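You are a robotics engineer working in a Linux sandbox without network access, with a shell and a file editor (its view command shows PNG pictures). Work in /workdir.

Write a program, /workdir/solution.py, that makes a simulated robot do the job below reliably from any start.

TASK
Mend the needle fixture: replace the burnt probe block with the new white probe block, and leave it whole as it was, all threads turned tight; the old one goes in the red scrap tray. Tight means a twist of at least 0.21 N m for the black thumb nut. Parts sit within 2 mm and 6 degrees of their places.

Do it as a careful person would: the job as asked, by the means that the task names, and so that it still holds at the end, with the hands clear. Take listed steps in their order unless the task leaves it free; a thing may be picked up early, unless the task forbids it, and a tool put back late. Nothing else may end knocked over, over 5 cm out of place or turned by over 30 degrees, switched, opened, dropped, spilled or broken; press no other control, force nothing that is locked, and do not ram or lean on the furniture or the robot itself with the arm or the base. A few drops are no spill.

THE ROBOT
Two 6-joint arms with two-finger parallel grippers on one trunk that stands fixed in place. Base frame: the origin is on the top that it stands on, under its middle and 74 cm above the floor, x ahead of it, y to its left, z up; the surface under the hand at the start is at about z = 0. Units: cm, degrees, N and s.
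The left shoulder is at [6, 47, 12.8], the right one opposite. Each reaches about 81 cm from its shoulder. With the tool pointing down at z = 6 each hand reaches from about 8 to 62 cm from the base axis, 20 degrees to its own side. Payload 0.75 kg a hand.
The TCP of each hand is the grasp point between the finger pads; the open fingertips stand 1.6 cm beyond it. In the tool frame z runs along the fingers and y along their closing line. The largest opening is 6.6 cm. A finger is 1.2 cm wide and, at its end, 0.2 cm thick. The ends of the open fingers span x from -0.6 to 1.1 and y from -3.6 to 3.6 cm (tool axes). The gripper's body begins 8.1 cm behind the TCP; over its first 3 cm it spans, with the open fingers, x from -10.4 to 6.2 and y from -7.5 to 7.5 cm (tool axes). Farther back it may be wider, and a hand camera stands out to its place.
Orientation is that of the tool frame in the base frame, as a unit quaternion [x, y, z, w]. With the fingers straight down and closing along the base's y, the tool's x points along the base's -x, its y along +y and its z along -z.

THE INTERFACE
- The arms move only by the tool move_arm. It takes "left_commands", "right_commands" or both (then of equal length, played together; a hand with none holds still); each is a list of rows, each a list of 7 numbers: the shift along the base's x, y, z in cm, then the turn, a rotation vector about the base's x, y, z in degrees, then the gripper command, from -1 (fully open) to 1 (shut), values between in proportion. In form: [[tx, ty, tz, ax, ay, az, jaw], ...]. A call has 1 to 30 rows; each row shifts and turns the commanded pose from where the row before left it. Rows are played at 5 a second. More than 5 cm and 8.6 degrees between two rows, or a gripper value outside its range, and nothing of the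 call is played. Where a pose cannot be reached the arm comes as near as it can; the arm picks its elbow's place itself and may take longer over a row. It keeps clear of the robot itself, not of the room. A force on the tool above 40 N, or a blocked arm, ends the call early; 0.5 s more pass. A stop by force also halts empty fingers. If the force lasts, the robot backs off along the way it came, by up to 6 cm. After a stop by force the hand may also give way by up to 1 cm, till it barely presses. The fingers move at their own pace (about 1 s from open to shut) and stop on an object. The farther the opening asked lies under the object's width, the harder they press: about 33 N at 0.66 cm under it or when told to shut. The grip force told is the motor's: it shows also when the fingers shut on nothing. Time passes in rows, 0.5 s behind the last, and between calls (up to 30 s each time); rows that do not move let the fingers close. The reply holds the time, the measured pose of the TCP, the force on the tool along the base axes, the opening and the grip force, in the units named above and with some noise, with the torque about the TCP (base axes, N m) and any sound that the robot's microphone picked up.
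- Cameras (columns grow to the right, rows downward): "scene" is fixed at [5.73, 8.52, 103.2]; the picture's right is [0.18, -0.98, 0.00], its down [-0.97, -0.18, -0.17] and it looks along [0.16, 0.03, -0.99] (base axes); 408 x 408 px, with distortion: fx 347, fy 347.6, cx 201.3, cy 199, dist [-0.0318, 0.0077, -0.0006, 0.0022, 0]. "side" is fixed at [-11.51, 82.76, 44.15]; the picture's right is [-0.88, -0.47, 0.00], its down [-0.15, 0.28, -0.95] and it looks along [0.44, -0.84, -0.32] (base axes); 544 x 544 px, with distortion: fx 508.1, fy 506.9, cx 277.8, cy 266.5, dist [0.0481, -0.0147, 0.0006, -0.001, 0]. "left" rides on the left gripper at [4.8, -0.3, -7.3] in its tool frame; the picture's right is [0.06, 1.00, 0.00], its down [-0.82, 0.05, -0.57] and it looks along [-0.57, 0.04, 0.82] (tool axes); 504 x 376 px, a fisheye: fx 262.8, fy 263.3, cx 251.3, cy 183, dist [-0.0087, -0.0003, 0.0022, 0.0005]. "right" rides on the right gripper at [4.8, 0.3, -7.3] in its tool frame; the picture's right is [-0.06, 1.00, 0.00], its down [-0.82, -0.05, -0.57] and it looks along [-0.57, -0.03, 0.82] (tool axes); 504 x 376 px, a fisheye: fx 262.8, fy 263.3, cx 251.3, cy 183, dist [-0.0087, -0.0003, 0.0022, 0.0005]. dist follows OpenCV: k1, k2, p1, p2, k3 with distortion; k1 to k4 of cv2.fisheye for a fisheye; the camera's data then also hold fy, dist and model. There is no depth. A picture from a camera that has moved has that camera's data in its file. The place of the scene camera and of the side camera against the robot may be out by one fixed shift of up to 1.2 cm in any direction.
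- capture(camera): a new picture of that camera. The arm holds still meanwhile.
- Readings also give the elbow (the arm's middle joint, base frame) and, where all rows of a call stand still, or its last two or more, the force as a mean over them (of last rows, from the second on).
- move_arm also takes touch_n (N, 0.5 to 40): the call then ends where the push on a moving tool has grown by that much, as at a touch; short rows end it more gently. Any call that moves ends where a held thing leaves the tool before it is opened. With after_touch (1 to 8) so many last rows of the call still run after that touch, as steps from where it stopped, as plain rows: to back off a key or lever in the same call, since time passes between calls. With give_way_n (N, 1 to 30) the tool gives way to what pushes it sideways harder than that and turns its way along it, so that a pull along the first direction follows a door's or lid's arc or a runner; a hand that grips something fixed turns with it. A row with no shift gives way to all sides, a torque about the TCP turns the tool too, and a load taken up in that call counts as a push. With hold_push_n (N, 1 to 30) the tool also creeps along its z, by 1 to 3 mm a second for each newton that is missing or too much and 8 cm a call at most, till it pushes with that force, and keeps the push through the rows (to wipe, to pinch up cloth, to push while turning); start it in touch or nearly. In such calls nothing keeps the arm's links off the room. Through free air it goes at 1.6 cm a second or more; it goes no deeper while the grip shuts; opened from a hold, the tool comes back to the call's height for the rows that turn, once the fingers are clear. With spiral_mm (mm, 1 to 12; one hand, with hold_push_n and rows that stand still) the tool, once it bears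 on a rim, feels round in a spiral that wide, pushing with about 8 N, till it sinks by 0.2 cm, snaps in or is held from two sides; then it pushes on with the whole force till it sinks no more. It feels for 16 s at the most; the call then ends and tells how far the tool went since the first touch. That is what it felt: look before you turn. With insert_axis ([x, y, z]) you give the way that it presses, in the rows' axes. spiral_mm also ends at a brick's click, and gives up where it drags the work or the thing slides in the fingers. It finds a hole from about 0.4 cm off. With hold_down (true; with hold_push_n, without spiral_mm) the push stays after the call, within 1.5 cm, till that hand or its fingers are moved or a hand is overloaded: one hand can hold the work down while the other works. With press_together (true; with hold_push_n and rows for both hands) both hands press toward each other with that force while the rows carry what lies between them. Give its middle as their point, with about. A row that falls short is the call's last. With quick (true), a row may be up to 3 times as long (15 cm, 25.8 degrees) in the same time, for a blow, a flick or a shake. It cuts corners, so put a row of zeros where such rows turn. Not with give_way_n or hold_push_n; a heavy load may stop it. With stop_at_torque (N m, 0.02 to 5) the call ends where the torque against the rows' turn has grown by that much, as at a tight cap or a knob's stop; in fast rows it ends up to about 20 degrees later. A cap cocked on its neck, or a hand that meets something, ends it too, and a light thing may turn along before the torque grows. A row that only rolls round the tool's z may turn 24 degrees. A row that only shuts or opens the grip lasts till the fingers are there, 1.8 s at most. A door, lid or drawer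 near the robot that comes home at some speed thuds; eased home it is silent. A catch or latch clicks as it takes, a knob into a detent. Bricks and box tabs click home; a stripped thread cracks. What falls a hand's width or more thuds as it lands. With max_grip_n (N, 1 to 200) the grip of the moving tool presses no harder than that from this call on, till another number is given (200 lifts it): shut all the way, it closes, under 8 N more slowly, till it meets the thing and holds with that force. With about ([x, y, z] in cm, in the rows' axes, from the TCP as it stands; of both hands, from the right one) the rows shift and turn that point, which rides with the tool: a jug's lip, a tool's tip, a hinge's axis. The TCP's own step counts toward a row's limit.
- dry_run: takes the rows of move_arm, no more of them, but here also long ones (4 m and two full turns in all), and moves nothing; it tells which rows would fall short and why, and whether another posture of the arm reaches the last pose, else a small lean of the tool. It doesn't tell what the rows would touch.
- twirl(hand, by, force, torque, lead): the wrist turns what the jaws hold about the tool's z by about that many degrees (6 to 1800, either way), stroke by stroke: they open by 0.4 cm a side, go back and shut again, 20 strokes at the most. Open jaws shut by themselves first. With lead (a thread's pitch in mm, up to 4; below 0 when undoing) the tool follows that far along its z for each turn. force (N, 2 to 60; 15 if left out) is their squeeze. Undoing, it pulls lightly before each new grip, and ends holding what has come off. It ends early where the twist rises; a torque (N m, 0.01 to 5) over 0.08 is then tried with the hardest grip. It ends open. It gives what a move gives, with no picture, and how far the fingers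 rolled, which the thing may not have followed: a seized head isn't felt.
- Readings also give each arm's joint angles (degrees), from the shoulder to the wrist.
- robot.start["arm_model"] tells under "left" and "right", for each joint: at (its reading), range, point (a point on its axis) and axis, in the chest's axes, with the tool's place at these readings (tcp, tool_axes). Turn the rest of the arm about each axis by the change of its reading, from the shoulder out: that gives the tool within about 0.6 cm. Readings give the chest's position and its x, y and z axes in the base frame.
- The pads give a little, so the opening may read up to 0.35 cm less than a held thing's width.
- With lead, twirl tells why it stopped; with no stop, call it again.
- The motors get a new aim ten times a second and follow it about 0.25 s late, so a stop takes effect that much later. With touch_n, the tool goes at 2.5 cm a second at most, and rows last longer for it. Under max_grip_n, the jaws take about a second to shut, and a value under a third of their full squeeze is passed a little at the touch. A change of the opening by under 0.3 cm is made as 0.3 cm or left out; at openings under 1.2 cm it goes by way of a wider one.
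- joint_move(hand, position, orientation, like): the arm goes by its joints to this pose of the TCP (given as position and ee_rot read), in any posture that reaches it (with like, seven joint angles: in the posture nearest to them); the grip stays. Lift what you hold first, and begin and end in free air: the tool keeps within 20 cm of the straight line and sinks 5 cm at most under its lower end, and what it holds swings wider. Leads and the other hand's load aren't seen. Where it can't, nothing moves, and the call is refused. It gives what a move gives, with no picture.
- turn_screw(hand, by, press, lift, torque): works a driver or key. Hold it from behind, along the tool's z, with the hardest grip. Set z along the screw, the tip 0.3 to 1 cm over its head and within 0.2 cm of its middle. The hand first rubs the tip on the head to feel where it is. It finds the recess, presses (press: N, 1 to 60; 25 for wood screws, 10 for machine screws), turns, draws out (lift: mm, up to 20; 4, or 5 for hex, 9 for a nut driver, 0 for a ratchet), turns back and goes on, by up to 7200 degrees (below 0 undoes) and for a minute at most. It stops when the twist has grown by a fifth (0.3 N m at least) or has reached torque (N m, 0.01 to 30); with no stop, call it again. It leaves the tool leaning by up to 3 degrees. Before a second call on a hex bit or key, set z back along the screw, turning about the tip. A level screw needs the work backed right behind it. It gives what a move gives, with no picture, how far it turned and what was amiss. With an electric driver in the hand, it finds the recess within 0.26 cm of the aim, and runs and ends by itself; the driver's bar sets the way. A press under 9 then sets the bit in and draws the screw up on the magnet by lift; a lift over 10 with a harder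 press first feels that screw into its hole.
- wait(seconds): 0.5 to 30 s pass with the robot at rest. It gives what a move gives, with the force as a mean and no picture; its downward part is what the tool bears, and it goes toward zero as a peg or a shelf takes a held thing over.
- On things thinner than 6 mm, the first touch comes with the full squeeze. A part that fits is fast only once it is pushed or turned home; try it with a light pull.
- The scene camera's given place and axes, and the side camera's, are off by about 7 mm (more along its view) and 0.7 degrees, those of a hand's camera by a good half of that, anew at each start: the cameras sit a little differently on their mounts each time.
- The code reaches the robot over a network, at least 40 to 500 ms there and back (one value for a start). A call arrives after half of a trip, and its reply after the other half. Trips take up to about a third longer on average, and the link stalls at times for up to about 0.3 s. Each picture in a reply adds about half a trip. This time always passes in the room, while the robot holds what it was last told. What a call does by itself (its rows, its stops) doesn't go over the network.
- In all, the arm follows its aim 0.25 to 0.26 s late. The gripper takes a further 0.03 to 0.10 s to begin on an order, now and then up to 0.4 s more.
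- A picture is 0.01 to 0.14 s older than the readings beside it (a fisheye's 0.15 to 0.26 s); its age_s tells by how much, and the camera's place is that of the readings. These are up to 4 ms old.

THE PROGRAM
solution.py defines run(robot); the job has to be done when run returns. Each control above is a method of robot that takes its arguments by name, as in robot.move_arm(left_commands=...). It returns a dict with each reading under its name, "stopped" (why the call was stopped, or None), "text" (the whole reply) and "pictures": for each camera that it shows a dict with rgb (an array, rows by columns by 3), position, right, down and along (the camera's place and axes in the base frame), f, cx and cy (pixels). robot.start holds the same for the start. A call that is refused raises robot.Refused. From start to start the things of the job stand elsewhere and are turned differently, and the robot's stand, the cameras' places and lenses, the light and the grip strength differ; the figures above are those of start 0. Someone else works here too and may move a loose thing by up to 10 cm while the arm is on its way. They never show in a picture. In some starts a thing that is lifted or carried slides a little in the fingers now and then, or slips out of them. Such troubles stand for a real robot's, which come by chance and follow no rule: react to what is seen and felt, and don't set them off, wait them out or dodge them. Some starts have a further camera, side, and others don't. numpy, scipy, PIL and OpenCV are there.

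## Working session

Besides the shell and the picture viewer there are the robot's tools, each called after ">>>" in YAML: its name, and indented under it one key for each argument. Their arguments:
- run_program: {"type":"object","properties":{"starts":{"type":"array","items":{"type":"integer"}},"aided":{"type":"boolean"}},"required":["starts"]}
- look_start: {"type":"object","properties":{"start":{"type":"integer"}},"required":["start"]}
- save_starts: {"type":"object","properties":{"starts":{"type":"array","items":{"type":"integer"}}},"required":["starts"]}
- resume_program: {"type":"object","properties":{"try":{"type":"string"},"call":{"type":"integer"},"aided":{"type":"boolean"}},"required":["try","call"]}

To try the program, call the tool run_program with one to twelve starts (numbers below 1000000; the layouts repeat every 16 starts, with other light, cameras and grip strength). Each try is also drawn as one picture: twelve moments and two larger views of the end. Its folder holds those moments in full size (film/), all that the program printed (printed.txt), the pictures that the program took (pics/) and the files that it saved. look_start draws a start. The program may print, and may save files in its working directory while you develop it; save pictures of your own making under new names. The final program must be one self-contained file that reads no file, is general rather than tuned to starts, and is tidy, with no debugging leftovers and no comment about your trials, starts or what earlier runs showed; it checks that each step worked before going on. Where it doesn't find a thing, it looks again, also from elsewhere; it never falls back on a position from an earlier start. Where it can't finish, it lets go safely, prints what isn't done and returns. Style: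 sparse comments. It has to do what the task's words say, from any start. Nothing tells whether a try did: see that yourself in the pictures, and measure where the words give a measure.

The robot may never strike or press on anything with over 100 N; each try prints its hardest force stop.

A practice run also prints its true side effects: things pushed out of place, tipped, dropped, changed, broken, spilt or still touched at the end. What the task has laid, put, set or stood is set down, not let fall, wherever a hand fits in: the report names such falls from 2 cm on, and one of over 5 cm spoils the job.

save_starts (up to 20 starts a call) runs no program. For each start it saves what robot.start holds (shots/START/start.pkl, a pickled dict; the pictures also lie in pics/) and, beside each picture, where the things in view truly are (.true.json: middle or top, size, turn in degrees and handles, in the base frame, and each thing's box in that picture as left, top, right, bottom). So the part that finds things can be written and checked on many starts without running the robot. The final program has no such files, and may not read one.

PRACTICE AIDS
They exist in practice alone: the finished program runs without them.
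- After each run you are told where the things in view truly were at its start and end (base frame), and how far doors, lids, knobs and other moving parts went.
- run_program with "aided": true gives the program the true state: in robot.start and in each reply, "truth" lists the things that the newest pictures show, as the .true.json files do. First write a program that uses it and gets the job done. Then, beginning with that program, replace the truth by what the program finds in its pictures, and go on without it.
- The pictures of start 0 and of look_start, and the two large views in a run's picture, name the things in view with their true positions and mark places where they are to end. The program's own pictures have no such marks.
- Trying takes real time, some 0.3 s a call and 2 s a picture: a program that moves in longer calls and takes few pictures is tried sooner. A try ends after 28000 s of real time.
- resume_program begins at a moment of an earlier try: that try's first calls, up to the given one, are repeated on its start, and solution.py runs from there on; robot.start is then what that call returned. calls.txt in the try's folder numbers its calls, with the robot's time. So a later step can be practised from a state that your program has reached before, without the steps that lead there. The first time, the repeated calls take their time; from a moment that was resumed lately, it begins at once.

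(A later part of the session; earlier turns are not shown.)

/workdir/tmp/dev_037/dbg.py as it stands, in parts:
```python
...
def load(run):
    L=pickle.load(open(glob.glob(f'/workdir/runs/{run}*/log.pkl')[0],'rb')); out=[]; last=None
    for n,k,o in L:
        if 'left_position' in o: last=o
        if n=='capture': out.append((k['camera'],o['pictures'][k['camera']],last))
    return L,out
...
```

>>> run_program:
  starts: [162,171,172,173,174,175]
  aided: true

```text
start 162: the program ran to its end; ended at 839 s after 463 calls; force stops 0; side effects: none; picture: runs/038_start162/film.png
truly, at the start (base frame, cm): needle fixture middle [31.6, 3.8, 3.5], turned -90.0 degrees; blue probe block middle [31.3, 8.8, 3.9], turned -90.0 degrees; white probe block middle [24.2, -23.4, 2.1], turned 140.0 degrees; yellow probe block middle [31.3, -1.2, 3.9], turned -90.0 degrees; green guide plate middle [31.3, 3.8, 4.3], turned -90.0 degrees; black thumb nut middle [31.3, 12.6, 6.4], turned -90.0 degrees; black thumb nut middle [31.3, -5.0, 6.4], turned -90.0 degrees; burnt probe block middle [31.3, 3.8, 3.9], turned -90.0 degrees; red scrap tray top [13.7, -6.3, 0.4], turned -112.0 degrees; fixture leaflet middle [55.7, -12.8, 13.3], turned -106.0 degrees; red scrap tray middle [13.7, -6.3, 1.4], turned -112.0 degrees
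truly, at the end (base frame, cm): needle fixture middle [31.2, 3.7, 3.5], turned -91.0 degrees; blue probe block middle [30.9, 8.7, 3.9], turned -91.0 degrees; white probe block middle [30.8, 3.7, 3.9], turned 89.0 degrees; yellow probe block middle [30.7, -1.3, 3.9], turned -91.0 degrees; green guide plate middle [30.8, 3.8, 4.3], turned -92.0 degrees; black thumb nut middle [31.0, 12.5, 6.4], turned 103.0 degrees; black thumb nut middle [30.6, -5.1, 6.4], turned 31.0 degrees; burnt probe block middle [13.7, -6.0, 2.5], turned -21.0 degrees; red scrap tray top [13.7, -6.3, 0.4], turned -112.0 degrees; needle bin middle [63.5, 42.0, 3.0], turned -90.0 degrees; fixture leaflet middle [55.7, -12.8, 13.3], turned -106.0 degrees; red scrap tray middle [13.7, -6.3, 1.4], turned -112.0 degrees
test slip
test slip
nut tightened to 0.38 N m as read
nut tightened to 0.38 N m as read
ALL DONE

start 171: the program ran to its end; ended at 908 s after 471 calls; force stops 0; side effects: none; picture: runs/038_start171/film.png
truly, at the start (base frame, cm): needle fixture middle [33.7, 22.3, 3.5], turned -120.0 degrees; blue probe block middle [35.9, 26.8, 3.9], turned -120.0 degrees; white probe block middle [23.5, -8.8, 2.1], turned -4.0 degrees; yellow probe block middle [30.9, 18.2, 3.9], turned -120.0 degrees; green guide plate middle [33.4, 22.5, 4.3], turned -120.0 degrees; black thumb nut middle [37.9, 30.1, 6.4], turned -120.0 degrees; black thumb nut middle [29.0, 14.9, 6.4], turned -120.0 degrees; burnt probe block middle [33.4, 22.5, 3.9], turned -120.0 degrees; red scrap tray top [31.3, 1.0, 0.4], turned -10.0 degrees; red scrap tray middle [31.3, 1.0, 1.4], turned -10.0 degrees; fixture leaflet middle [59.5, 3.6, 13.3], turned -84.0 degrees; needle bin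 middle [63.5, 57.0, 3.0], turned -90.0 degrees
truly, at the end (base frame, cm): needle fixture middle [33.6, 22.5, 3.5], turned -119.0 degrees; blue probe block middle [35.7, 27.0, 3.9], turned -119.0 degrees; white probe block middle [33.3, 22.7, 3.9], turned 61.0 degrees; yellow probe block middle [30.8, 18.3, 3.9], turned -119.0 degrees; green guide plate middle [33.3, 22.7, 4.3], turned -119.0 degrees; black thumb nut middle [37.6, 30.3, 6.4], turned -170.0 degrees; black thumb nut middle [29.0, 15.0, 6.4], turned -22.0 degrees; burnt probe block middle [31.3, 1.5, 2.5], turned -99.0 degrees; red scrap tray top [31.3, 1.0, 0.4], turned -10.0 degrees; needle bin middle [63.5, 57.0, 3.0], turned -90.0 degrees
test slip
test slip
nut tightened to 0.39 N m as read
nut tightened to 0.40 N m as read
ALL DONE

start 172: the program ran to its end; ended at 568 s after 329 calls; force stops 2, the hardest at 61 N; side effects: none; picture: runs/038_start172/film.png
truly, at the start (base frame, cm): needle fixture middle [38.0, 10.9, 3.5], turned -80.0 degrees; blue probe block middle [36.8, 15.7, 3.9], turned -80.0 degrees; white probe block middle [25.2, -6.4, 2.1], turned 119.0 degrees; yellow probe block middle [38.5, 5.9, 3.9], turned -80.0 degrees; green guide plate middle [37.7, 10.8, 4.3], turned -80.0 degrees; black thumb nut middle [36.2, 19.5, 6.4], turned -80.0 degrees; black thumb nut middle [39.2, 2.1, 6.4], turned -80.0 degrees; burnt probe block middle [37.7, 10.8, 3.9], turned -80.0 degrees; red scrap tray top [19.5, 12.5, 0.4], turned 60.0 degrees; fixture leaflet middle [60.1, -2.8, 13.3], turned -85.0 degrees; red scrap tray middle [19.5, 12.5, 1.4], turned 60.0 degrees
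truly, at the end (base frame, cm): needle fixture middle [38.0, 10.8, 3.5], turned -80.0 degrees; blue probe block middle [36.8, 15.7, 3.9], turned -80.0 degrees; white probe block middle [27.9, -0.3, 2.1], turned 172.0 degrees; yellow probe block middle [38.5, 5.9, 3.9], turned -80.0 degrees; green guide plate middle [5.7, 19.3, 1.3], turned -95.0 degrees; black thumb nut middle [34.8, 30.8, 0.8], turned -40.0 degrees; black thumb nut middle [25.8, 30.0, 0.8], turned -76.0 degrees; burnt probe block middle [19.4, 13.1, 2.5], turned -120.0 degrees; red scrap tray top [19.5, 12.4, 0.4], turned 60.0 degrees; red scrap tray middle [19.5, 12.4, 1.4], turned 60.0 degrees; fixture leaflet middle [60.1, -2.8, 13.3], turned -85.0 degrees
stopped in row 3 (left hand): the held thing left the tool; the commanded pose is now the measured one
test slip
the hand did not come to rest at the white block
the hand did not come to rest at the white block
stopped in row 3 (left hand): the force on the tool passed its limit at 61 N (the readings are from after the stop); the commanded pose is now the measured one
stopped in row 7 (left hand): the force on the tool passed its limit at 40 N (the readings are from after the stop); the commanded pose is now the measured one
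the hand did not come to rest at the white block
the white block is not where it was
NOT DONE fit the white block

start 173: the program ran to its end; ended at 812 s after 498 calls; force stops 0; side effects: none; picture: runs/038_start173/film.png
truly, at the start (base frame, cm): needle fixture middle [28.4, 8.3, 3.5], turned -135.0 degrees; blue probe block middle [31.7, 12.1, 3.9], turned -135.0 degrees; white probe block middle [17.3, -24.1, 2.1], turned -89.0 degrees; yellow probe block middle [24.5, 5.1, 3.9], turned -135.0 degrees; green guide plate middle [28.1, 8.6, 4.3], turned -135.0 degrees; black thumb nut middle [34.4, 14.8, 6.4], turned -135.0 degrees; black thumb nut middle [21.8, 2.4, 6.4], turned -135.0 degrees; burnt probe block middle [28.1, 8.6, 3.9], turned -135.0 degrees; red scrap tray top [34.5, -15.7, 0.4], turned 95.0 degrees; red scrap tray middle [34.5, -15.7, 1.4], turned 95.0 degrees; fixture leaflet middle [53.7, -0.3, 13.3], turned -93.0 degrees
truly, at the end (base frame, cm): needle fixture middle [28.6, 8.4, 3.5], turned -135.0 degrees; blue probe block middle [31.9, 12.2, 3.9], turned -135.0 degrees; white probe block middle [28.4, 8.7, 3.9], turned -135.0 degrees; yellow probe block middle [24.8, 5.2, 3.9], turned -135.0 degrees; green guide plate middle [28.3, 8.7, 4.3], turned -135.0 degrees; black thumb nut middle [34.6, 14.9, 6.4], turned 96.0 degrees; black thumb nut middle [22.1, 2.5, 6.4], turned 179.0 degrees; burnt probe block middle [34.5, -15.6, 2.5], turned 95.0 degrees; red scrap tray top [34.5, -15.7, 0.4], turned 95.0 degrees; red scrap tray middle [34.5, -15.7, 1.4], turned 95.0 degrees; needle bin middle [58.5, 47.0, 3.0], turned -90.0 degrees
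test slip
test slip
nut tightened to 0.37 N m as read
nut tightened to 0.37 N m as read
ALL DONE

start 174: the program ran to its end; ended at 979 s after 512 calls; force stops 0; side effects: none; picture: runs/038_start174/film.png
truly, at the start (base frame, cm): needle fixture middle [28.9, 15.3, 3.5], turned -131.0 degrees; blue probe block middle [31.9, 19.3, 3.9], turned -131.0 degrees; white probe block middle [26.5, -18.7, 2.1], turned -132.0 degrees; yellow probe block middle [25.4, 11.7, 3.9], turned -131.0 degrees; green guide plate middle [28.7, 15.5, 4.3], turned -131.0 degrees; black thumb nut middle [34.4, 22.2, 6.4], turned -131.0 degrees; black thumb nut middle [22.9, 8.8, 6.4], turned -131.0 degrees; burnt probe block middle [28.7, 15.5, 3.9], turned -131.0 degrees; red scrap tray top [10.3, -16.3, 0.4], turned 69.0 degrees; fixture leaflet middle [53.6, 4.3, 13.3], turned -84.0 degrees; red scrap tray middle [10.3, -16.3, 1.4], turned 69.0 degrees
truly, at the end (base frame, cm): needle fixture middle [28.6, 15.8, 3.5], turned -128.0 degrees; blue probe block middle [31.4, 19.9, 3.9], turned -128.0 degrees; white probe block middle [28.3, 16.0, 3.9], turned -128.0 degrees; yellow probe block middle [25.3, 12.0, 3.9], turned -128.0 degrees; green guide plate middle [28.4, 15.9, 4.3], turned -128.0 degrees; black thumb nut middle [33.8, 22.9, 6.4], turned -176.0 degrees; black thumb nut middle [22.9, 9.1, 6.4], turned 175.0 degrees; burnt probe block middle [10.3, -16.9, 2.5], turned -111.0 degrees; red scrap tray top [10.3, -16.3, 0.4], turned 69.0 degrees; red scrap tray middle [10.3, -16.3, 1.4], turned 69.0 degrees; needle bin middle [58.5, 57.0, 3.0], turned -90.0 degrees
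test slip
test slip
nut tightened to 0.49 N m as read
nut tightened to 0.43 N m as read
ALL DONE

start 175: the program ran to its end; ended at 765 s after 458 calls; force stops 0; side effects: none; picture: runs/038_start175/film.png
truly, at the start (base frame, cm): needle fixture middle [34.4, -3.1, 3.5], turned -94.0 degrees; blue probe block middle [34.3, 2.0, 3.9], turned -94.0 degrees; white probe block middle [4.7, -11.4, 2.1], turned -160.0 degrees; yellow probe block middle [33.7, -8.0, 3.9], turned -94.0 degrees; green guide plate middle [34.0, -3.0, 4.3], turned -94.0 degrees; black thumb nut middle [34.6, 5.8, 6.4], turned -94.0 degrees; black thumb nut middle [33.5, -11.8, 6.4], turned -94.0 degrees; burnt probe block middle [34.0, -3.0, 3.9], turned -94.0 degrees; red scrap tray top [17.8, -6.1, 0.4], turned -121.0 degrees; fixture leaflet middle [60.7, -2.9, 13.3], turned -89.0 degrees; red scrap tray middle [17.8, -6.1, 1.4], turned -121.0 degrees
truly, at the end (base frame, cm): needle fixture middle [33.6, -3.4, 3.5], turned -97.0 degrees; blue probe block middle [33.8, 1.6, 3.9], turned -97.0 degrees; white probe block middle [33.2, -3.4, 3.9], turned -97.0 degrees; yellow probe block middle [32.6, -8.3, 3.9], turned -97.0 degrees; green guide plate middle [33.2, -3.3, 4.3], turned -97.0 degrees; black thumb nut middle [34.3, 5.4, 6.4], turned 39.0 degrees; black thumb nut middle [32.1, -12.1, 6.4], turned 50.0 degrees; burnt probe block middle [17.8, -6.4, 2.5], turned -122.0 degrees; red scrap tray top [17.9, -6.1, 0.4], turned -121.0 degrees; needle bin middle [63.5, 42.0, 3.0], turned -90.0 degrees; red scrap tray middle [17.9, -6.1, 1.4], turned -121.0 degrees
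test slip
test slip
nut tightened to 0.44 N m as read
nut tightened to 0.39 N m as read
ALL DONE
```

```bash
cd /workdir && python3 tmp/scan.py 038; awk '/===== fit the white/,0' runs/038_start172/notes.txt | cut -c1-200 | head -90; grep -n "white" runs/038_start172/notes.txt | cut -c1-160 | head -20
```

```text
038_start162 fz (np.float64(19.2), 94) undo a nu side (10.0, 4) find the  tilt (0, 463) {'nee': (0.4, -1), 'red': (0.0, 0)} [] ['test slip', 'test slip']
038_start171 fz (np.float64(17.7), 219) lift the  side (10.1, 4) find the  tilt (0, 471) {'nee': (0.2, 1), 'red': (0.0, 0)} [] ['test slip', 'test slip']
038_start172 fz (np.float64(18.5), 187) lift the  side (12.3, 233) fit the w tilt (0, 329) {'nee': (0.1, 0), 'red': (0.1, 0)} [] ['stopped in row 3 (left hand): the held t', 'test slip', 'the hand did not come to rest at the whi', 'the hand did not come to rest at the whi', 'stopped in row 3 (left hand): the force ', 'stopped in row 7 (left hand): the force ', 'the hand did not come to rest at the whi', 'the white block is not where it was']
038_start173 fz (np.float64(17.6), 106) undo a nu side (11.4, 251) scrap the tilt (0, 498) {'nee': (0.2, 0), 'red': (0.0, 0)} [] ['test slip', 'test slip']
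038_start174 fz (np.float64(16.8), 459) tighten a side (9.7, 295) fit the w tilt (0, 512) {'nee': (0.6, 3), 'red': (0.0, 0)} [] ['test slip', 'test slip']
038_start175 fz (np.float64(28.6), 197) lift the  side (9.8, 4) find the  tilt (0, 458) {'nee': (0.9, -3), 'red': (0.1, 0)} [] ['test slip', 'test slip']
[222 402] ===== fit the white block
[225 407] small white block 116 0.85 [ 25.51  -6.27  -0.04 120.25   0.59]
[227 409] small white block 117 0.86 [ 25.54  -6.31  -0.01 119.83   0.57]
[229 411] small white block 119 0.96 [ 25.54  -6.34  -0.05 120.12   0.68]
[231 414] small white block 114 0.98 [ 25.5   -6.35  -0.02 119.92   0.94]
[234 418] small white block 107 0.92 [ 25.51  -6.34  -0.03 119.8    0.59]
[237 421] small white block 114 0.98 [ 25.51  -6.34  -0.03 119.53   0.86]
[240 424] small white block 116 1.00 [ 25.53  -6.33  -0.05 119.68   0.85]
[243 427] small white block 99 1.00 [ 25.54  -6.33  -0.13 119.64   1.11]
[245 429] small white block 98 0.99 [ 25.62  -6.36  -0.11 119.54   1.5 ]
[245 429] SNAG the hand did not come to rest at the white block
      truth needl[38.0, 10.8, 3.5]-80/0 white[25.2, -6.4, 2.1]119/0 green[5.7, 19.3, 1.3]-95/0 black[34.8, 30.8, 0.8]-40/0 black[25.8, 30.0, 0.8]-76/0 burnt[19.4, 13.1, 2.5]-120/0
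[251 440] small white block 97 0.99 [ 25.51  -6.34  -0.06 119.86   0.99]
[253 443] small white block 95 0.97 [ 25.56  -6.31  -0.05 119.8    0.96]
[255 445] small white block 113 0.97 [ 25.52  -6.32  -0.02 119.96   0.85]
[257 446] small white block 102 0.97 [ 25.52  -6.3   -0.03 119.92   0.83]
[260 449] small white block 119 0.99 [ 25.65  -6.37  -0.02 120.77   0.59]
[263 452] small white block 115 0.96 [ 25.64  -6.39  -0.04 120.64   0.54]
[266 455] small white block 110 0.90 [ 25.66  -6.33  -0.12 120.78   0.69]
[269 458] small white block 113 0.93 [ 25.66  -6.37  -0.   120.65   0.31]
[272 460] small white block 116 0.96 [ 25.66  -6.35  -0.07 120.58   0.63]
[272 460] SNAG the hand did not come to rest at the white block
      truth needl[38.0, 10.8, 3.5]-80/0 white[25.3, -6.5, 2.1]120/0 green[5.7, 19.3, 1.3]-95/0 black[34.8, 30.8, 0.8]-40/0 black[25.8, 30.0, 0.8]-76/0 burnt[19.4, 13.1, 2.5]-120/0
[277 464] small white block 112 0.92 [ 25.65  -6.38  -0.   120.62   0.39]
[279 467] SNAG stopped in row 3 (left hand): the force on the tool passed its limit at 61 N (the readings are from after the stop); the commanded pose is now the measured one
      truth needl[38.0, 10.8, 3.5]-80/0 white[25.3, -6.5, 2.1]120/0 green[5.7, 19.3, 1.3]-95/0 black[34.8, 30.8, 0.8]-40/0 black[25.8, 30.0, 0.8]-76/0 burnt[19.4, 13.1, 2.5]-120/0
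[286 476] small white block 124 0.96 [ 25.65  -6.44   0.08 121.19   0.3 ]
[289 481] small white block 103 0.95 [ 25.67  -6.41   0.04 121.38   0.52]
[290 483] SNAG stopped in row 7 (left hand): the force on the tool passed its limit at 40 N (the readings are from after the stop); the commanded pose is now the measured one
      truth needl[38.0, 10.8, 3.5]-80/0 white[26.3, -5.8, 2.1]140/0 green[5.7, 19.3, 1.3]-95/0 black[34.8, 30.8, 0.8]-40/0 black[25.8, 30.0, 0.8]-76/0 burnt[19.4, 13.1, 2.5]-120/0
[297 495] small white block 40 0.32 [ 28.37  -4.62  -0.11 119.17   0.1 ]
[297 495] small white block 96 0.82 [ 28.31  -0.34  -0.05 -84.81   0.2 ]
[300 504] small white block 109 0.80 [ 28.6   -1.08   0.13 -97.64   0.94]
[302 511] small white block 92 0.70 [ 28.54  -1.07   0.07 -97.95   0.53]
[304 518] small white block 95 0.80 [ 27.77  -0.02  -0.03 -96.53   0.4 ]
[306 525] small white block 107 0.80 [ 28.54  -1.05   0.07 -96.     0.82]
[308 532] small white block 102 0.76 [ 28.55  -1.02   0.08 -98.85   0.66]
[310 538] small white block 99 0.74 [ 28.53  -0.95   0.13 -97.4    0.49]
[312 545] small white block 106 0.77 [ 28.58  -1.01   0.06 -96.41   0.84]
[314 552] small white block 112 0.83 [ 28.61  -1.02   0.05 -95.56   1.01]
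[314 552] SNAG the hand did not come to rest at the white block
      truth needl[38.0, 10.8, 3.5]-80/0 white[27.9, -0.3, 2.1]172/0 green[5.7, 19.3, 1.3]-95/0 black[34.8, 30.8, 0.8]-40/0 black[25.8, 30.0, 0.8]-76/0 burnt[19.4, 13.1, 2.5]-120/0
[318 558] small white block 72 0.67 [ 28.03  -0.41  -0.23 -84.71   0.08]
[318 558] small white block 112 0.94 [ 28.17  -0.26  -0.1  -10.     0.18]
[320 560] small white block 105 0.88 [28.22 -0.25 -0.13 -8.84  0.43]
[322 561] small white block 107 0.88 [28.23 -0.2  -0.17 -8.4   0.59]
[324 563] small white block 119 0.97 [28.18 -0.31 -0.1  -7.73  0.68]
[326 565] small white block 34 0.67 [28.05 -0.5   0.01 -8.18  0.4 ]
[326 565] SNAG the white block is not where it was
      truth needl[38.0, 10.8, 3.5]-80/0 white[27.9, -0.3, 2.1]172/0 green[5.7, 19.3, 1.3]-95/0 black[34.8, 30.8, 0.8]-40/0 black[25.8, 30.0, 0.8]-76/0 burnt[19.4, 13.1, 2.5]-120/0
14:[12 32] ===== find the white block
67:      truth needl[38.0, 10.9, 3.5]-80/0 white[25.2, -6.4, 2.1]119/0 green[37.7, 10.8, 4.3]-80/0 black[35.4, 31.0, 1.1]-44/38 black[39.2, 2.1, 6.4]-80/0 burnt
135:      truth needl[38.0, 10.8, 3.5]-80/0 white[25.2, -6.4, 2.1]119/0 green[37.7, 10.7, 4.3]-80/0 black[34.8, 30.8, 0.8]-40/0 black[25.8, 30.0, 0.8]-76/0 burn
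137:      truth needl[38.0, 10.8, 3.5]-80/0 white[25.2, -6.4, 2.1]119/0 green[37.7, 10.7, 4.3]-80/0 black[34.8, 30.8, 0.8]-40/0 black[25.8, 30.0, 0.8]-76/0 burn
186:[222 402] ===== fit the white block
187:[225 407] small white block 116 0.85 [ 25.51  -6.27  -0.04 120.25   0.59]
188:[227 409] small white block 117 0.86 [ 25.54  -6.31  -0.01 119.83   0.57]
189:[229 411] small white block 119 0.96 [ 25.54  -6.34  -0.05 120.12   0.68]
190:[231 414] small white block 114 0.98 [ 25.5   -6.35  -0.02 119.92   0.94]
191:[234 418] small white block 107 0.92 [ 25.51  -6.34  -0.03 119.8    0.59]
192:[237 421] small white block 114 0.98 [ 25.51  -6.34  -0.03 119.53   0.86]
193:[240 424] small white block 116 1.00 [ 25.53  -6.33  -0.05 119.68   0.85]
194:[243 427] small white block 99 1.00 [ 25.54  -6.33  -0.13 119.64   1.11]
195:[245 429] small white block 98 0.99 [ 25.62  -6.36  -0.11 119.54   1.5 ]
196:[245 429] SNAG the hand did not come to rest at the white block
197:      truth needl[38.0, 10.8, 3.5]-80/0 white[25.2, -6.4, 2.1]119/0 green[5.7, 19.3, 1.3]-95/0 black[34.8, 30.8, 0.8]-40/0 black[25.8, 30.0, 0.8]-76/0 burnt
198:[251 440] small white block 97 0.99 [ 25.51  -6.34  -0.06 119.86   0.99]
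199:[253 443] small white block 95 0.97 [ 25.56  -6.31  -0.05 119.8    0.96]
200:[255 445] small white block 113 0.97 [ 25.52  -6.32  -0.02 119.96   0.85]
201:[257 446] small white block 102 0.97 [ 25.52  -6.3   -0.03 119.92   0.83]
```

View /workdir/runs/038_start172/film.png

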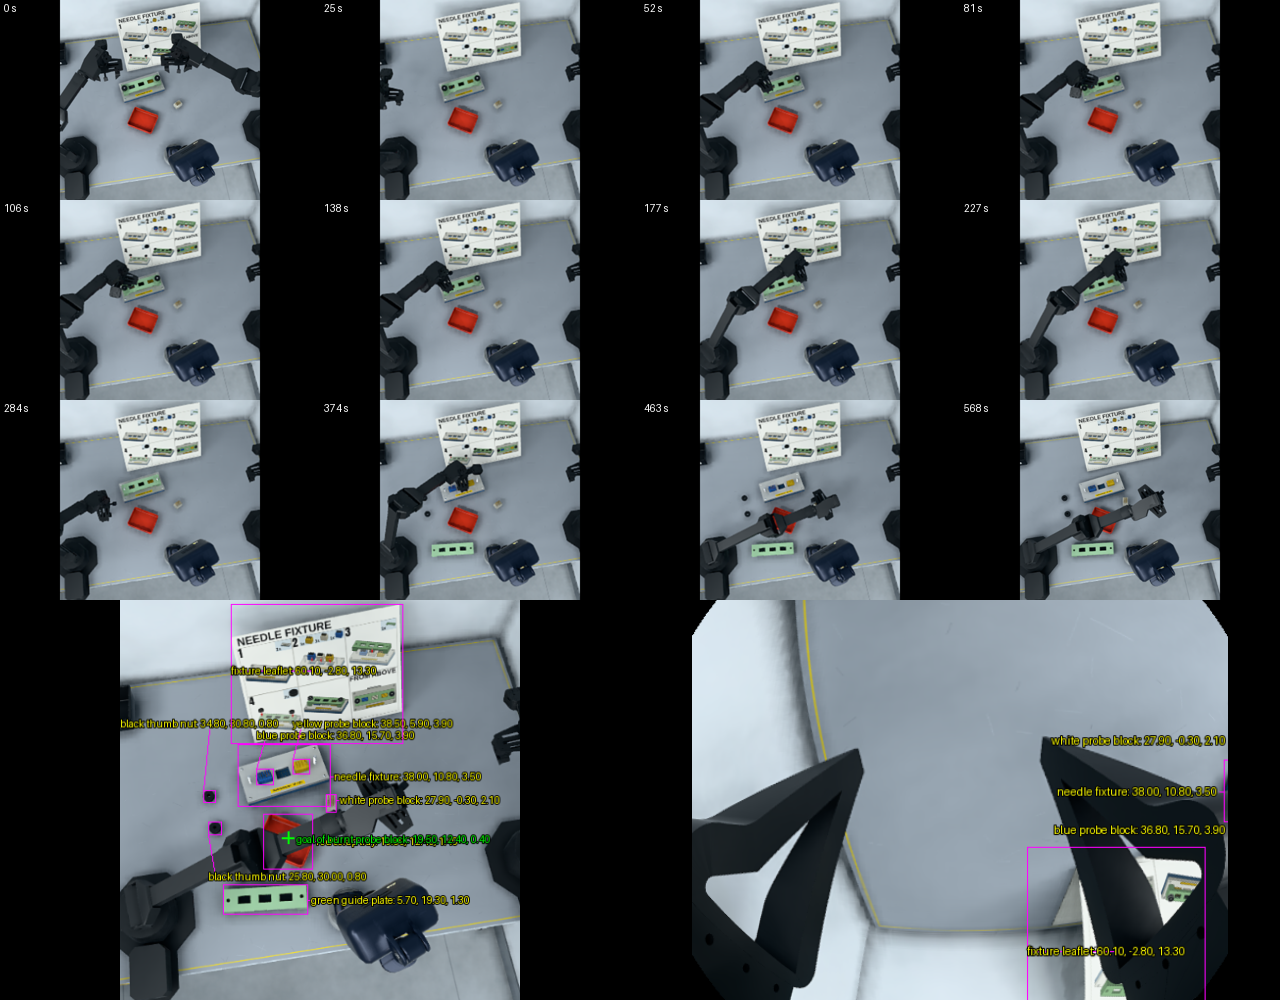

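```bash
cd /workdir && cat tmp/v2.py; python3 tmp/v2.py 038_start172 0 222 292 | cut -c1-220
```

```text
import sys
exec(open('/workdir/dev/dbg.py').read())
L,c=load(sys.argv[1]); first=int(sys.argv[2])
for j in range(int(sys.argv[3]),int(sys.argv[4])+1):
    n,k,o=L[j-first]
    if n=='move_arm':
        h='left' if 'left_commands' in k else 'right'; rows=np.array(k[h+'_commands'])
        print(j,len(rows),rows[:,:6].sum(0),{a:b for a,b in k.items() if 'comm' not in a},o[h+'_position'],o[h+'_joint angles'],o[h+'_contact_force'],o[h+'_ft_torque'],o[h+'_width'],(o['stopped'] or '')[:60], [l for l in o['text'].split('\n') if 'sound' in l or 'heard' in l])
223 2 [0. 0. 0. 0. 0. 0.] {} [19.44, 12.97, 7.71] [68.1, 7.7, 0.0, 110.3, 0.8, 61.6, -52.2] [0.3, 0.8, -3.3] [-0.07, -0.02, -0.02] 4.68  []
224 10 [  5.79 -18.98   2.23   2.35   3.18 -60.19] {} [25.46, -6.18, 10.6] [69.1, 58.3, 0.0, 18.2, 2.3, 106.9, -109.8] [-1.8, 6.1, -0.8] [-0.09, -0.03, 0.01] 4.68  []
226 19 [ -0.5    0.9    3.42  -4.24  -3.11 118.96] {} [25.45, -6.21, 10.95] [69.2, 59.6, 0.0, 14.9, 2.3, 108.9, -109.8] [-1.2, 4.0, -0.3] [-0.05, -0.04, 0.04] 4.68  []
228 24 [ 0.67 -2.33 -0.54  0.39 -0.85 72.27] {} [25.45, -6.21, 10.97] [69.2, 59.6, 0.0, 14.8, 2.2, 109.0, -113.5] [-0.3, 0.5, 1.8] [0.01, 0.0, 0.02] 4.68  []
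230 27 [-0.02 -0.35  0.94 -2.37  1.02 59.91] {} [24.93, -4.97, 11.0] [71.0, 59.2, 0.0, 15.7, -3.0, 112.2, -170.5] [-1.4, 4.4, 0.6] [-0.02, -0.05, -0.02] 4.68  []
232 30 [-0.25  0.54  3.16  3.67  4.58 32.45] {} [24.93, -4.66, 9.01] [71.1, 58.6, 0.0, 21.2, -3.6, 109.5, -175.0] [3.4, -8.5, 1.2] [0.04, 0.06, 0.0] 4.68  []
233 8 [-0.05  0.09  0.43 -1.45 -5.88 -0.52] {} [24.77, -4.64, 9.6] [73.0, 50.9, 0.0, 35.0, -8.4, 100.1, -173.9] [4.2, -11.6, 1.0] [0.09, 0.04, 0.0] 4.68  []
235 30 [ 0.33 -0.92  3.11 -6.61  3.76  3.27] {} [24.79, -4.59, 9.61] [73.2, 50.7, 0.0, 35.3, -8.9, 99.9, -175.4] [1.4, -4.8, -0.1] [-0.05, -0.01, 0.06] 4.68  []
236 1 [0. 0. 0. 0. 0. 0.] {} [24.79, -4.59, 9.63] [73.2, 50.7, 0.0, 35.3, -9.0, 99.9, -175.4] [2.4, -5.1, 0.7] [-0.04, -0.01, -0.01] 4.68  []
238 30 [ 0.18  0.13 -6.35  7.99  6.99 -1.34] {} [24.69, -4.56, 9.48] [73.4, 50.7, 0.0, 35.8, -9.3, 99.8, -175.4] [3.7, -8.7, 1.3] [0.08, 0.08, 0.02] 4.68  []
239 1 [0. 0. 0. 0. 0. 0.] {} [24.68, -4.55, 9.49] [73.4, 50.6, 0.0, 35.8, -9.3, 99.8, -175.4] [3.5, -8.3, 0.9] [0.1, 0.01, 0.0] 4.68  []
241 30 [-0.79  2.99 -4.49  9.32 10.13 -2.5 ] {} [24.37, -4.59, 9.97] [74.7, 47.8, 0.0, 40.6, -12.0, 96.2, -175.4] [2.1, -9.9, 0.9] [0.06, 0.03, 0.02] 4.68  []
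242 2 [-0.08  0.23 -0.07  1.15 -0.84 -0.21] {} [24.19, -4.33, 9.91] [75.3, 47.7, 0.0, 41.0, -13.4, 96.8, -175.4] [-0.8, 1.2, -2.5] [-0.06, 0.0, -0.08] 4.68  []
244 29 [ 0.01  2.43  1.22  2.86  8.86 -0.18] {} [23.88, -3.54, 10.88] [77.4, 47.6, 0.0, 40.5, -19.0, 100.2, -175.0] [1.9, -6.8, 0.9] [-0.09, 0.01, -0.02] 4.68  []
247 30 [  3.14   2.41   9.09 -25.45  35.72   0.11] {} [24.04, -3.08, 10.46] [76.2, 46.8, 0.0, 42.5, -16.3, 99.3, -175.1] [0.7, -7.4, 0.2] [0.03, -0.01, 0.02] 4.68  []
248 23 [ -2.54  -2.13  -7.74  20.75 -27.45   0.45] {} [22.31, -4.54, 6.79] [84.1, 67.0, 0.0, 17.1, -37.0, 114.7, -175.6] [0.3, 1.6, 2.4] [0.0, 0.04, -0.01] 4.68  []
249 30 [  4.21   4.54  14.85 -28.31  24.37   2.49] {} [24.24, -2.84, 10.57] [74.6, 45.0, 0.0, 44.8, -12.6, 97.4, -175.3] [1.8, -9.7, 1.5] [0.09, -0.01, -0.02] 4.68  []
250 4 [ 0.08 -1.76 -8.03  9.84  0.59  0.29] {} [24.39, -3.46, 8.77] [74.3, 49.8, 0.0, 39.4, -11.9, 100.0, -175.3] [-3.3, 9.8, -1.2] [-0.08, -0.05, -0.02] 4.68  []
252 29 [  1.43   1.4    7.02 -11.78   4.11   2.95] {} [25.16, -2.85, 7.51] [72.7, 49.3, 0.0, 42.5, -9.9, 97.8, -175.2] [4.0, -10.3, 0.5] [0.07, 0.05, -0.01] 4.68  []
254 29 [ 0.6   1.28  1.07 -3.38  4.2  -0.8 ] {} [25.12, -3.19, 6.11] [73.4, 54.4, 0.0, 36.1, -11.9, 101.9, -175.2] [-2.7, 10.6, -0.6] [-0.1, -0.04, 0.01] 4.68  []
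256 30 [ 1.56  1.27 -1.45 -2.63  7.39 -1.23] {} [25.01, -3.45, 3.63] [74.1, 59.1, 0.0, 32.1, -13.3, 103.5, -175.3] [-2.2, 9.8, -0.7] [-0.11, 0.02, -0.03] 4.68  []
258 30 [ 1.83  2.47  2.88 -8.22  5.88  0.09] {} [24.27, -4.28, 2.53] [76.1, 66.9, 0.0, 19.5, -16.7, 110.0, -175.0] [-1.6, 6.0, 1.8] [-0.04, 0.02, 0.02] 4.68  []
259 2 [-0.46 -0.63 -0.65  1.87 -1.33 -0.04] {} [24.26, -4.3, 2.53] [76.1, 67.8, 0.0, 17.8, -17.0, 110.9, -175.1] [-2.5, 6.9, 2.2] [-0.06, 0.08, -0.05] 4.67  []
261 30 [  1.28   7.31  10.96 -18.45   2.7    1.03] {} [24.26, -4.32, 2.54] [76.2, 68.3, 0.0, 16.9, -17.1, 111.4, -175.2] [-1.3, 6.5, 1.6] [-0.09, 0.01, -0.03] 4.67  []
262 4 [-1.55 -2.85  5.75  1.89  2.72  8.13] {} [23.92, -4.22, 2.79] [76.4, 68.3, 0.0, 16.5, -17.1, 112.4, -174.7] [-0.7, 5.7, -0.4] [-0.08, -0.03, -0.05] 4.68  []
264 30 [ -1.07  10.     5.19 -17.17  -3.17  -9.01] {} [23.87, -4.45, 2.55] [77.0, 68.5, 0.0, 16.8, -18.3, 111.5, -174.9] [-0.5, 0.7, 14.2] [0.06, 0.32, -0.05] 4.61  []
265 9 [  4.22  -5.29 -10.77  12.05   4.78  -0.83] {} [23.89, -4.47, 2.54] [77.0, 68.2, 0.0, 17.3, -18.4, 111.2, -175.4] [-1.2, 0.5, 15.7] [0.11, 0.33, -0.02] 4.6  []
267 30 [ -0.46   9.62   8.63 -19.04   0.55  -2.02] {} [23.89, -4.48, 2.54] [77.0, 68.2, 0.0, 17.4, -18.4, 111.1, -175.5] [-2.2, 3.2, 15.9] [0.13, 0.33, -0.06] 4.6  []
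268 12 [ 2.12 -5.55 -6.44 10.81  3.23  1.67] {} [23.9, -4.47, 2.56] [77.0, 68.6, 0.0, 16.6, -18.4, 111.5, -175.4] [-0.6, 6.7, 7.9] [-0.08, 0.08, -0.11] 4.62  []
270 30 [ -4.66   9.29  12.05 -17.47  -4.12  -0.93] {} [23.89, -4.47, 2.55] [77.0, 68.6, 0.0, 16.5, -18.4, 111.6, -175.4] [0.5, -2.5, 13.9] [0.03, 0.25, -0.07] 4.61  []
271 5 [  5.97  -4.97 -10.02   9.38   6.88   0.09] {} [23.89, -4.46, 2.54] [77.0, 67.6, 0.0, 18.5, -18.3, 110.5, -175.2] [-0.4, -1.4, 16.3] [0.04, 0.31, 0.0] 4.61  []
274 12 [ -2.02   3.78  19.32 -10.71  19.77  14.63] {} [23.88, -4.46, 2.54] [77.0, 67.2, 0.0, 19.2, -18.3, 110.1, -175.0] [0.8, -3.7, 14.3] [-0.01, 0.27, 0.01] 4.61  []
275 30 [ -4.91  12.21  -3.09 -14.78 -22.72 -16.59] {} [23.86, -4.49, 2.57] [77.3, 69.3, 0.0, 15.3, -19.2, 112.2, -175.6] [-2.2, 8.6, 13.9] [-0.09, 0.24, -0.09] 4.61  []
276 7 [ 2.41 -5.5  -5.53  8.51 -2.43  2.77] {} [23.86, -4.49, 2.57] [77.3, 69.3, 0.0, 15.3, -19.2, 112.2, -175.6] [-2.6, 7.6, 13.2] [-0.14, 0.2, -0.12] 4.61  []
278 30 [-2.62  7.4   8.39 -8.99  8.94  1.27] {} [23.86, -4.5, 2.57] [77.3, 69.3, 0.0, 15.2, -19.3, 112.3, -175.6] [-0.1, 4.4, 11.1] [-0.12, 0.08, -0.03] 4.61  []
279 10 [-1.51 -2.05  5.92  2.4   9.4  -0.81] {} [23.69, -4.61, 2.93] [78.7, 63.9, 0.0, 26.1, -22.1, 106.0, -173.8] [-1.4, 7.5, 0.0] [-0.09, -0.04, -0.01] 4.68 stopped in row 3 (left hand): the force on the tool passed i 
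281 30 [  12.4    46.54   51.25 -124.23   95.4   -57.18] {} [24.12, -2.72, 3.96] [76.0, 51.0, 0.0, 47.4, -16.1, 93.8, -175.4] [2.4, -9.2, 0.3] [0.09, 0.01, -0.01] 4.68  []
282 30 [ 19.78  -4.91   3.14  -5.2  117.97   5.65] {} [25.19, -0.54, 5.86] [72.3, 47.4, 0.0, 49.9, -11.1, 96.5, -175.4] [-1.2, 2.5, -2.7] [-0.11, -0.03, -0.05] 4.68  []
283 13 [-19.01   1.23  11.01 -11.38 -80.08 -14.43] {} [14.98, -4.37, 17.08] [96.8, 46.9, 0.0, 43.4, -51.9, 107.4, -161.6] [0.8, -4.1, -0.4] [0.0, 0.07, -0.07] 4.68  []
284 30 [ -6.18  12.26  -2.31  -5.72 -23.1   17.69] {} [14.98, -4.34, 17.13] [96.8, 46.9, 0.0, 43.4, -52.0, 107.4, -161.6] [-0.6, -1.3, -2.3] [-0.07, 0.0, -0.11] 4.68  []
285 6 [ 5.02  0.42  4.64 -5.62 18.64  0.7 ] {} [19.4, -4.34, 21.56] [87.4, 46.2, 0.0, 26.8, -36.5, 111.3, -174.0] [0.3, -9.5, 3.1] [0.1, 0.01, 0.04] 4.68  []
287 30 [ -4.15   5.37  -4.32  -1.53 -17.75  11.83] {} [15.59, -7.35, 18.18] [96.6, 53.2, 0.0, 29.9, -55.4, 106.9, -170.2] [-0.1, -2.0, 2.0] [0.05, 0.02, 0.03] 4.68  []
288 6 [ 3.02  1.14 -3.96  0.24 -0.17 -0.61] {} [18.62, -6.18, 13.09] [93.8, 48.3, 0.0, 49.4, -54.1, 96.6, -161.4] [0.9, 5.0, -1.9] [-0.06, 0.0, -0.05] 4.68  []
290 30 [ -2.84  11.77 -12.05   8.44  -9.13  17.14] {} [26.99, -7.97, 2.87] [85.0, 62.7, 0.0, 40.4, -53.8, 88.1, -163.0] [0.1, 3.6, 2.7] [-0.03, 0.03, -0.07] 4.63 stopped in row 7 (left hand): the force on the tool passed
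292 30 [  12.4    77.6    40.52 -124.66   46.25  -90.33] {} [32.7, 10.67, 14.36] [57.6, -2.2, 0.0, 122.1, -32.6, 16.7, -176.1] [1.6, -3.1, -0.4] [0.06, -0.03, 0.01] 4.68  []
```

```bash
cd /workdir && cat dev/kin.py
```

```text
def pose_of(R, p):
    T = np.eye(4)
    T[:3, :3], T[:3, 3] = R, p
    return T


def inv(T):
    return pose_of(T[:3, :3].T, -T[:3, :3].T @ T[:3, 3])


def rot(v):
    return cv2.Rodrigues(np.asarray(v, float))[0]


def rotvec(R):
    return Rot.from_matrix(R).as_rotvec()


def apply(T, P):
    return np.asarray(P, float) @ T[:3, :3].T + T[:3, 3]


def gap(A, B):
    return np.r_[A[:3, 3] - B[:3, 3], rotvec(A[:3, :3] @ B[:3, :3].T)]


def flat(x, y, z, yaw):
    return pose_of(rot([0, 0, yaw]), [x, y, z])


def downward(p, yaw):
    return pose_of(rot([0, 0, yaw]) @ np.diag([-1., 1, -1]), p)


def yaw_of(T):
    return np.arctan2(T[1, 0], T[0, 0])


def heading(T):
    return np.arctan2(-T[0, 1], T[1, 1])


def wrap(a):
    return (a + np.pi) % (2 * np.pi) - np.pi


def lean(T):
    return np.degrees(np.arcsin(min(1, np.hypot(*T[:2, 2]))))


def level(T):
    return flat(*T[:2, 3], 0, yaw_of(T))


def raised(T, by):
    return flat(0, 0, by, 0) @ T


def stepped(path):
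    """The poses after the first, with more put in where they lie far apart."""
    poses = []
    for A, B in zip(path, path[1:]):
        d = gap(B, A)
        n = int(np.ceil(np.linalg.norm(d * [1, 1, 1.5, 19, 19, 19]) / 3.6 - 0.02))
        poses += [pose_of(B[:3, :3], B[:3, 3] - d[:3] * k / n) for k in range(n - 1, -1, -1)]
    return poses


class Chain:
    """An arm's kinematics."""

    def __init__(self, start, hand):
        m = start['arm_model'][hand]
        keep = [i for i, a in enumerate(m['axis']) if np.any(a)]
        self.keep = keep
        chest = np.array(start['chest position'])
        self.at = np.radians(m['at'])[keep]
        self.range = np.radians(m['range'])[keep]
        self.point = np.array(m['point'])[keep] + chest
        self.axis = np.array(m['axis'])[keep]
        self.axis /= np.linalg.norm(self.axis, axis=1)[:, None]
        self.tool = pose_of(Rot.from_matrix(np.array(m['tool_axes']).T).as_matrix(), np.array(m['tcp']) + chest)

    def frames(self, q):
        T, pts, axes = np.eye(4), [], []
        for p, a, d in zip(self.point, self.axis, q - self.at):
            pts.append(apply(T, p))
            axes.append(T[:3, :3] @ a)
            R = rot(a * d)
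            T = T @ pose_of(R, p - R @ p)
        return T @ self.tool, np.array(pts), np.array(axes)

    def forward(self, q):
        return self.frames(q)[0]

    def jacobian(self, q):
        T, pts, axes = self.frames(q)
        return T, np.vstack([np.cross(axes, T[:3, 3] - pts).T, axes.T])

    def solve(self, T, q):
        q = np.array(q, float)
        for _ in range(40):
            F, J = self.jacobian(q)
            e = gap(T, F)
            if np.abs(e * [1, 1, 1, 30, 30, 30]).max() < 1e-3:
                break
            J, e = J * np.c_[[1, 1, 1, 30, 30, 30]], e * [1, 1, 1, 30, 30, 30]
            d = np.linalg.solve(J.T @ J + 0.05 * np.eye(6), J.T @ e)
            q += d * min(1, 0.4 / np.abs(d).max())
        return q
```

```bash
cd /workdir && python3 - <<'E'
import pickle,numpy as np
np.set_printoptions(precision=2,suppress=True,linewidth=200)
L=pickle.load(open('runs/038_start172/log.pkl','rb'))
for j in (224,226,228):
    n,k,o=L[j]
    print(np.array(k['left_commands'])[:,:6].cumsum(0)[::2]); print(o['text'][:700]); print(o['left_ee_rot'])
print(L[0][2]['arm_model']['left'])
E
```

```text
[[  0.64  -2.12  -0.14   1.01   0.46  -6.88]
 [  1.9   -6.25  -0.13   2.12   1.35 -20.39]
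 [  3.2  -10.49   0.66   2.17   1.92 -33.69]
 [  4.5  -14.74   1.44   2.25   2.53 -46.98]
 [  5.79 -18.98   2.23   2.35   3.18 -60.19]]
time_s: 406.9
left_position: [25.46, -6.18, 10.6]
left_ee_rot: [0.999, 0.005, -0.029, -0.022]
left_contact_force: [-1.8, 6.1, -0.8]
left_ft_torque: [-0.09, -0.03, 0.01]
left_width: 4.68
left_gripper_force: 0.2
left_joint angles: [69.1, 58.3, 0.0, 18.2, 2.3, 106.9, -109.8]
left_elbow: [16.2, 20.19, 23.49]
right_position: [26.8, -43.33, 17.53]
right_ee_rot: [-0.088, 0.996, 0.0, -0.006]
right_contact_force: [0.0, -1.3, 0.2]
right_ft_torque: [0.03, 0.01, -0.01]
right_width: 6.6
right_gripper_force: 0.0
right_joint angles: [9.9, -26.9, 0.0, 126.0, 0.1, 81.6, -0.3]
right_elbow: [-2.1, -48.41, 42.31]
left joints allow a turn about the tool's z of: [60.0, -280.0]
chest position: [-0.02, 0.01, 12.8]

[0.999, 0.005, -0.029, -0.022]
[[  0.02  -0.27   1.53  -0.05   0.2    0.43]
 [ -0.39   1.6    2.76  -1.73  -0.46  14.58]
 [ -0.05   0.52   3.2   -1.88  -0.47  28.81]
 [  0.23  -0.42   1.76  -0.52  -0.09  43.07]
 [ -0.17   0.15   3.42  -2.21  -1.2   56.62]
 [ -0.29   0.44   3.37  -2.59  -1.46  70.5 ]
 [ -0.37   0.63   3.36  -3.01  -1.81  84.38]
 [ -0.43   0.77   3.37  -3.47  -2.26  98.23]
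 [ -0.48   0.87   3.4   -3.98  -2.8  112.06]
 [ -0.5    0.9    3.42  -4.24  -3.11 118.96]]
time_s: 408.8
left_position: [25.45, -6.21, 10.95]
left_ee_rot: [0.999, 0.003, -0.028, -0.021]
left_contact_force: [-1.2, 4.0, -0.3]
left_ft_torque: [-0.05, -0.04, 0.04]
left_width: 4.68
left_gripper_force: 0.1
left_joint angles: [69.2, 59.6, 0.0, 14.9, 2.3, 108.9, -109.8]
left_elbow: [16.31, 20.01, 22.8]
left hand out of reach, approached as far as the arm can: row 1 (row 1: the arm is stretched; short by 1.2 cm and 0.0 degrees)
right_position: [26.8, -43.33, 17.53]
right_ee_rot: [-0.088, 0.996, 0.0, -0.006]
right_contact_force: [-0.5, -0.6, 0.6]
right_ft_torque: [-0.02, -0.03, 0.04]
right_width: 6.6
right_gripper_force: 0.0
right_joint angles: [9.9, -26.9, 0.0, 126.0, 0.1, 81.6, -0.3]
righ
[0.999, 0.003, -0.028, -0.021]
[[  0.01  -0.02   0.21   0.4   -0.05  -7.75]
 [  0.04  -0.06   0.62   1.21  -0.15 -23.24]
 [  0.07  -0.1    1.04   2.02  -0.25 -38.73]
 [  0.56  -1.02  -1.45   4.8    1.21 -38.93]
 [  0.32  -0.36   1.38   1.17   0.64 -25.06]
 [ -0.11   0.86   0.95   0.59   0.82 -11.28]
 [  0.41  -0.78  -1.38   3.19   2.05   3.04]
 [  0.41  -1.45  -1.12   2.78   1.53  16.89]
 [  0.51  -1.8   -0.93   2.23   1.13  30.86]
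 [  0.58  -2.05  -0.78   1.65   0.59  44.74]
 [  0.63  -2.23  -0.65   1.04  -0.07  58.54]
 [  0.67  -2.33  -0.54   0.39  -0.85  72.27]]
time_s: 410.6
left_position: [25.45, -6.21, 10.97]
left_ee_rot: [0.999, -0.028, -0.028, -0.02]
left_contact_force: [-0.3, 0.5, 1.8]
left_ft_torque: [0.01, 0.0, 0.02]
left_width: 4.68
left_gripper_force: 0.0
left_joint angles: [69.2, 59.6, 0.0, 14.8, 2.2, 109.0, -113.5]
left_elbow: [16.31, 20.01, 22.8]
left hand out of reach, approached as far as the arm can: row 1 (row 1: the arm is stretched; short by 0.2 cm and 4.0 degrees)
right_position: [26.8, -43.33, 17.52]
right_ee_rot: [-0.088, 0.996, 0.0, -0.006]
right_contact_force: [-0.4, 0.2, -0.1]
right_ft_torque: [-0.01, 0.01, 0.0]
right_width: 6.6
right_gripper_force: 0.1
right_joint angles: [9.9, -26.9, 0.0, 126.0, 0.1, 81.6, -0.3]
right_elbo
[0.999, -0.028, -0.028, -0.02]
{'at': [38.62, -0.3, 0.0, 85.01, -0.02, 96.02, 38.53], 'range': [[-175.0, 175.0], [-104.0, 70.0], [0.0, 0.0], [2.0, 178.0], [-175.0, 175.0], [-105.0, 126.0], [-175.0, 175.0]], 'point': [[6.0, 47.0, -4.8], [6.0, 47.0, 0.0], [6.0, 47.0, 0.0], [10.53, 43.38, 30.03], [26.09, 30.95, 31.88], [33.87, 24.74, 32.8], [33.76, 24.82, 22.33]], 'axis': [[0.0, 0.0, -1.0], [0.6242, 0.7813, 0.0], [0.0, 0.0, 0.0], [0.6242, 0.7813, 0.0], [-0.7779, 0.6215, -0.0923], [0.6242, 0.7813, 0.0003], [0.0097, -0.0082, 0.9999]], 'slides': [False, False, False, False, False, False, False], 'tcp': [33.68, 24.9, 12.83], 'tool_axes': [[-1.0, 0.0008, 0.0089], [0.0009, 1.0, 0.0082], [-0.0089, 0.0082, -0.9999]]}
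```

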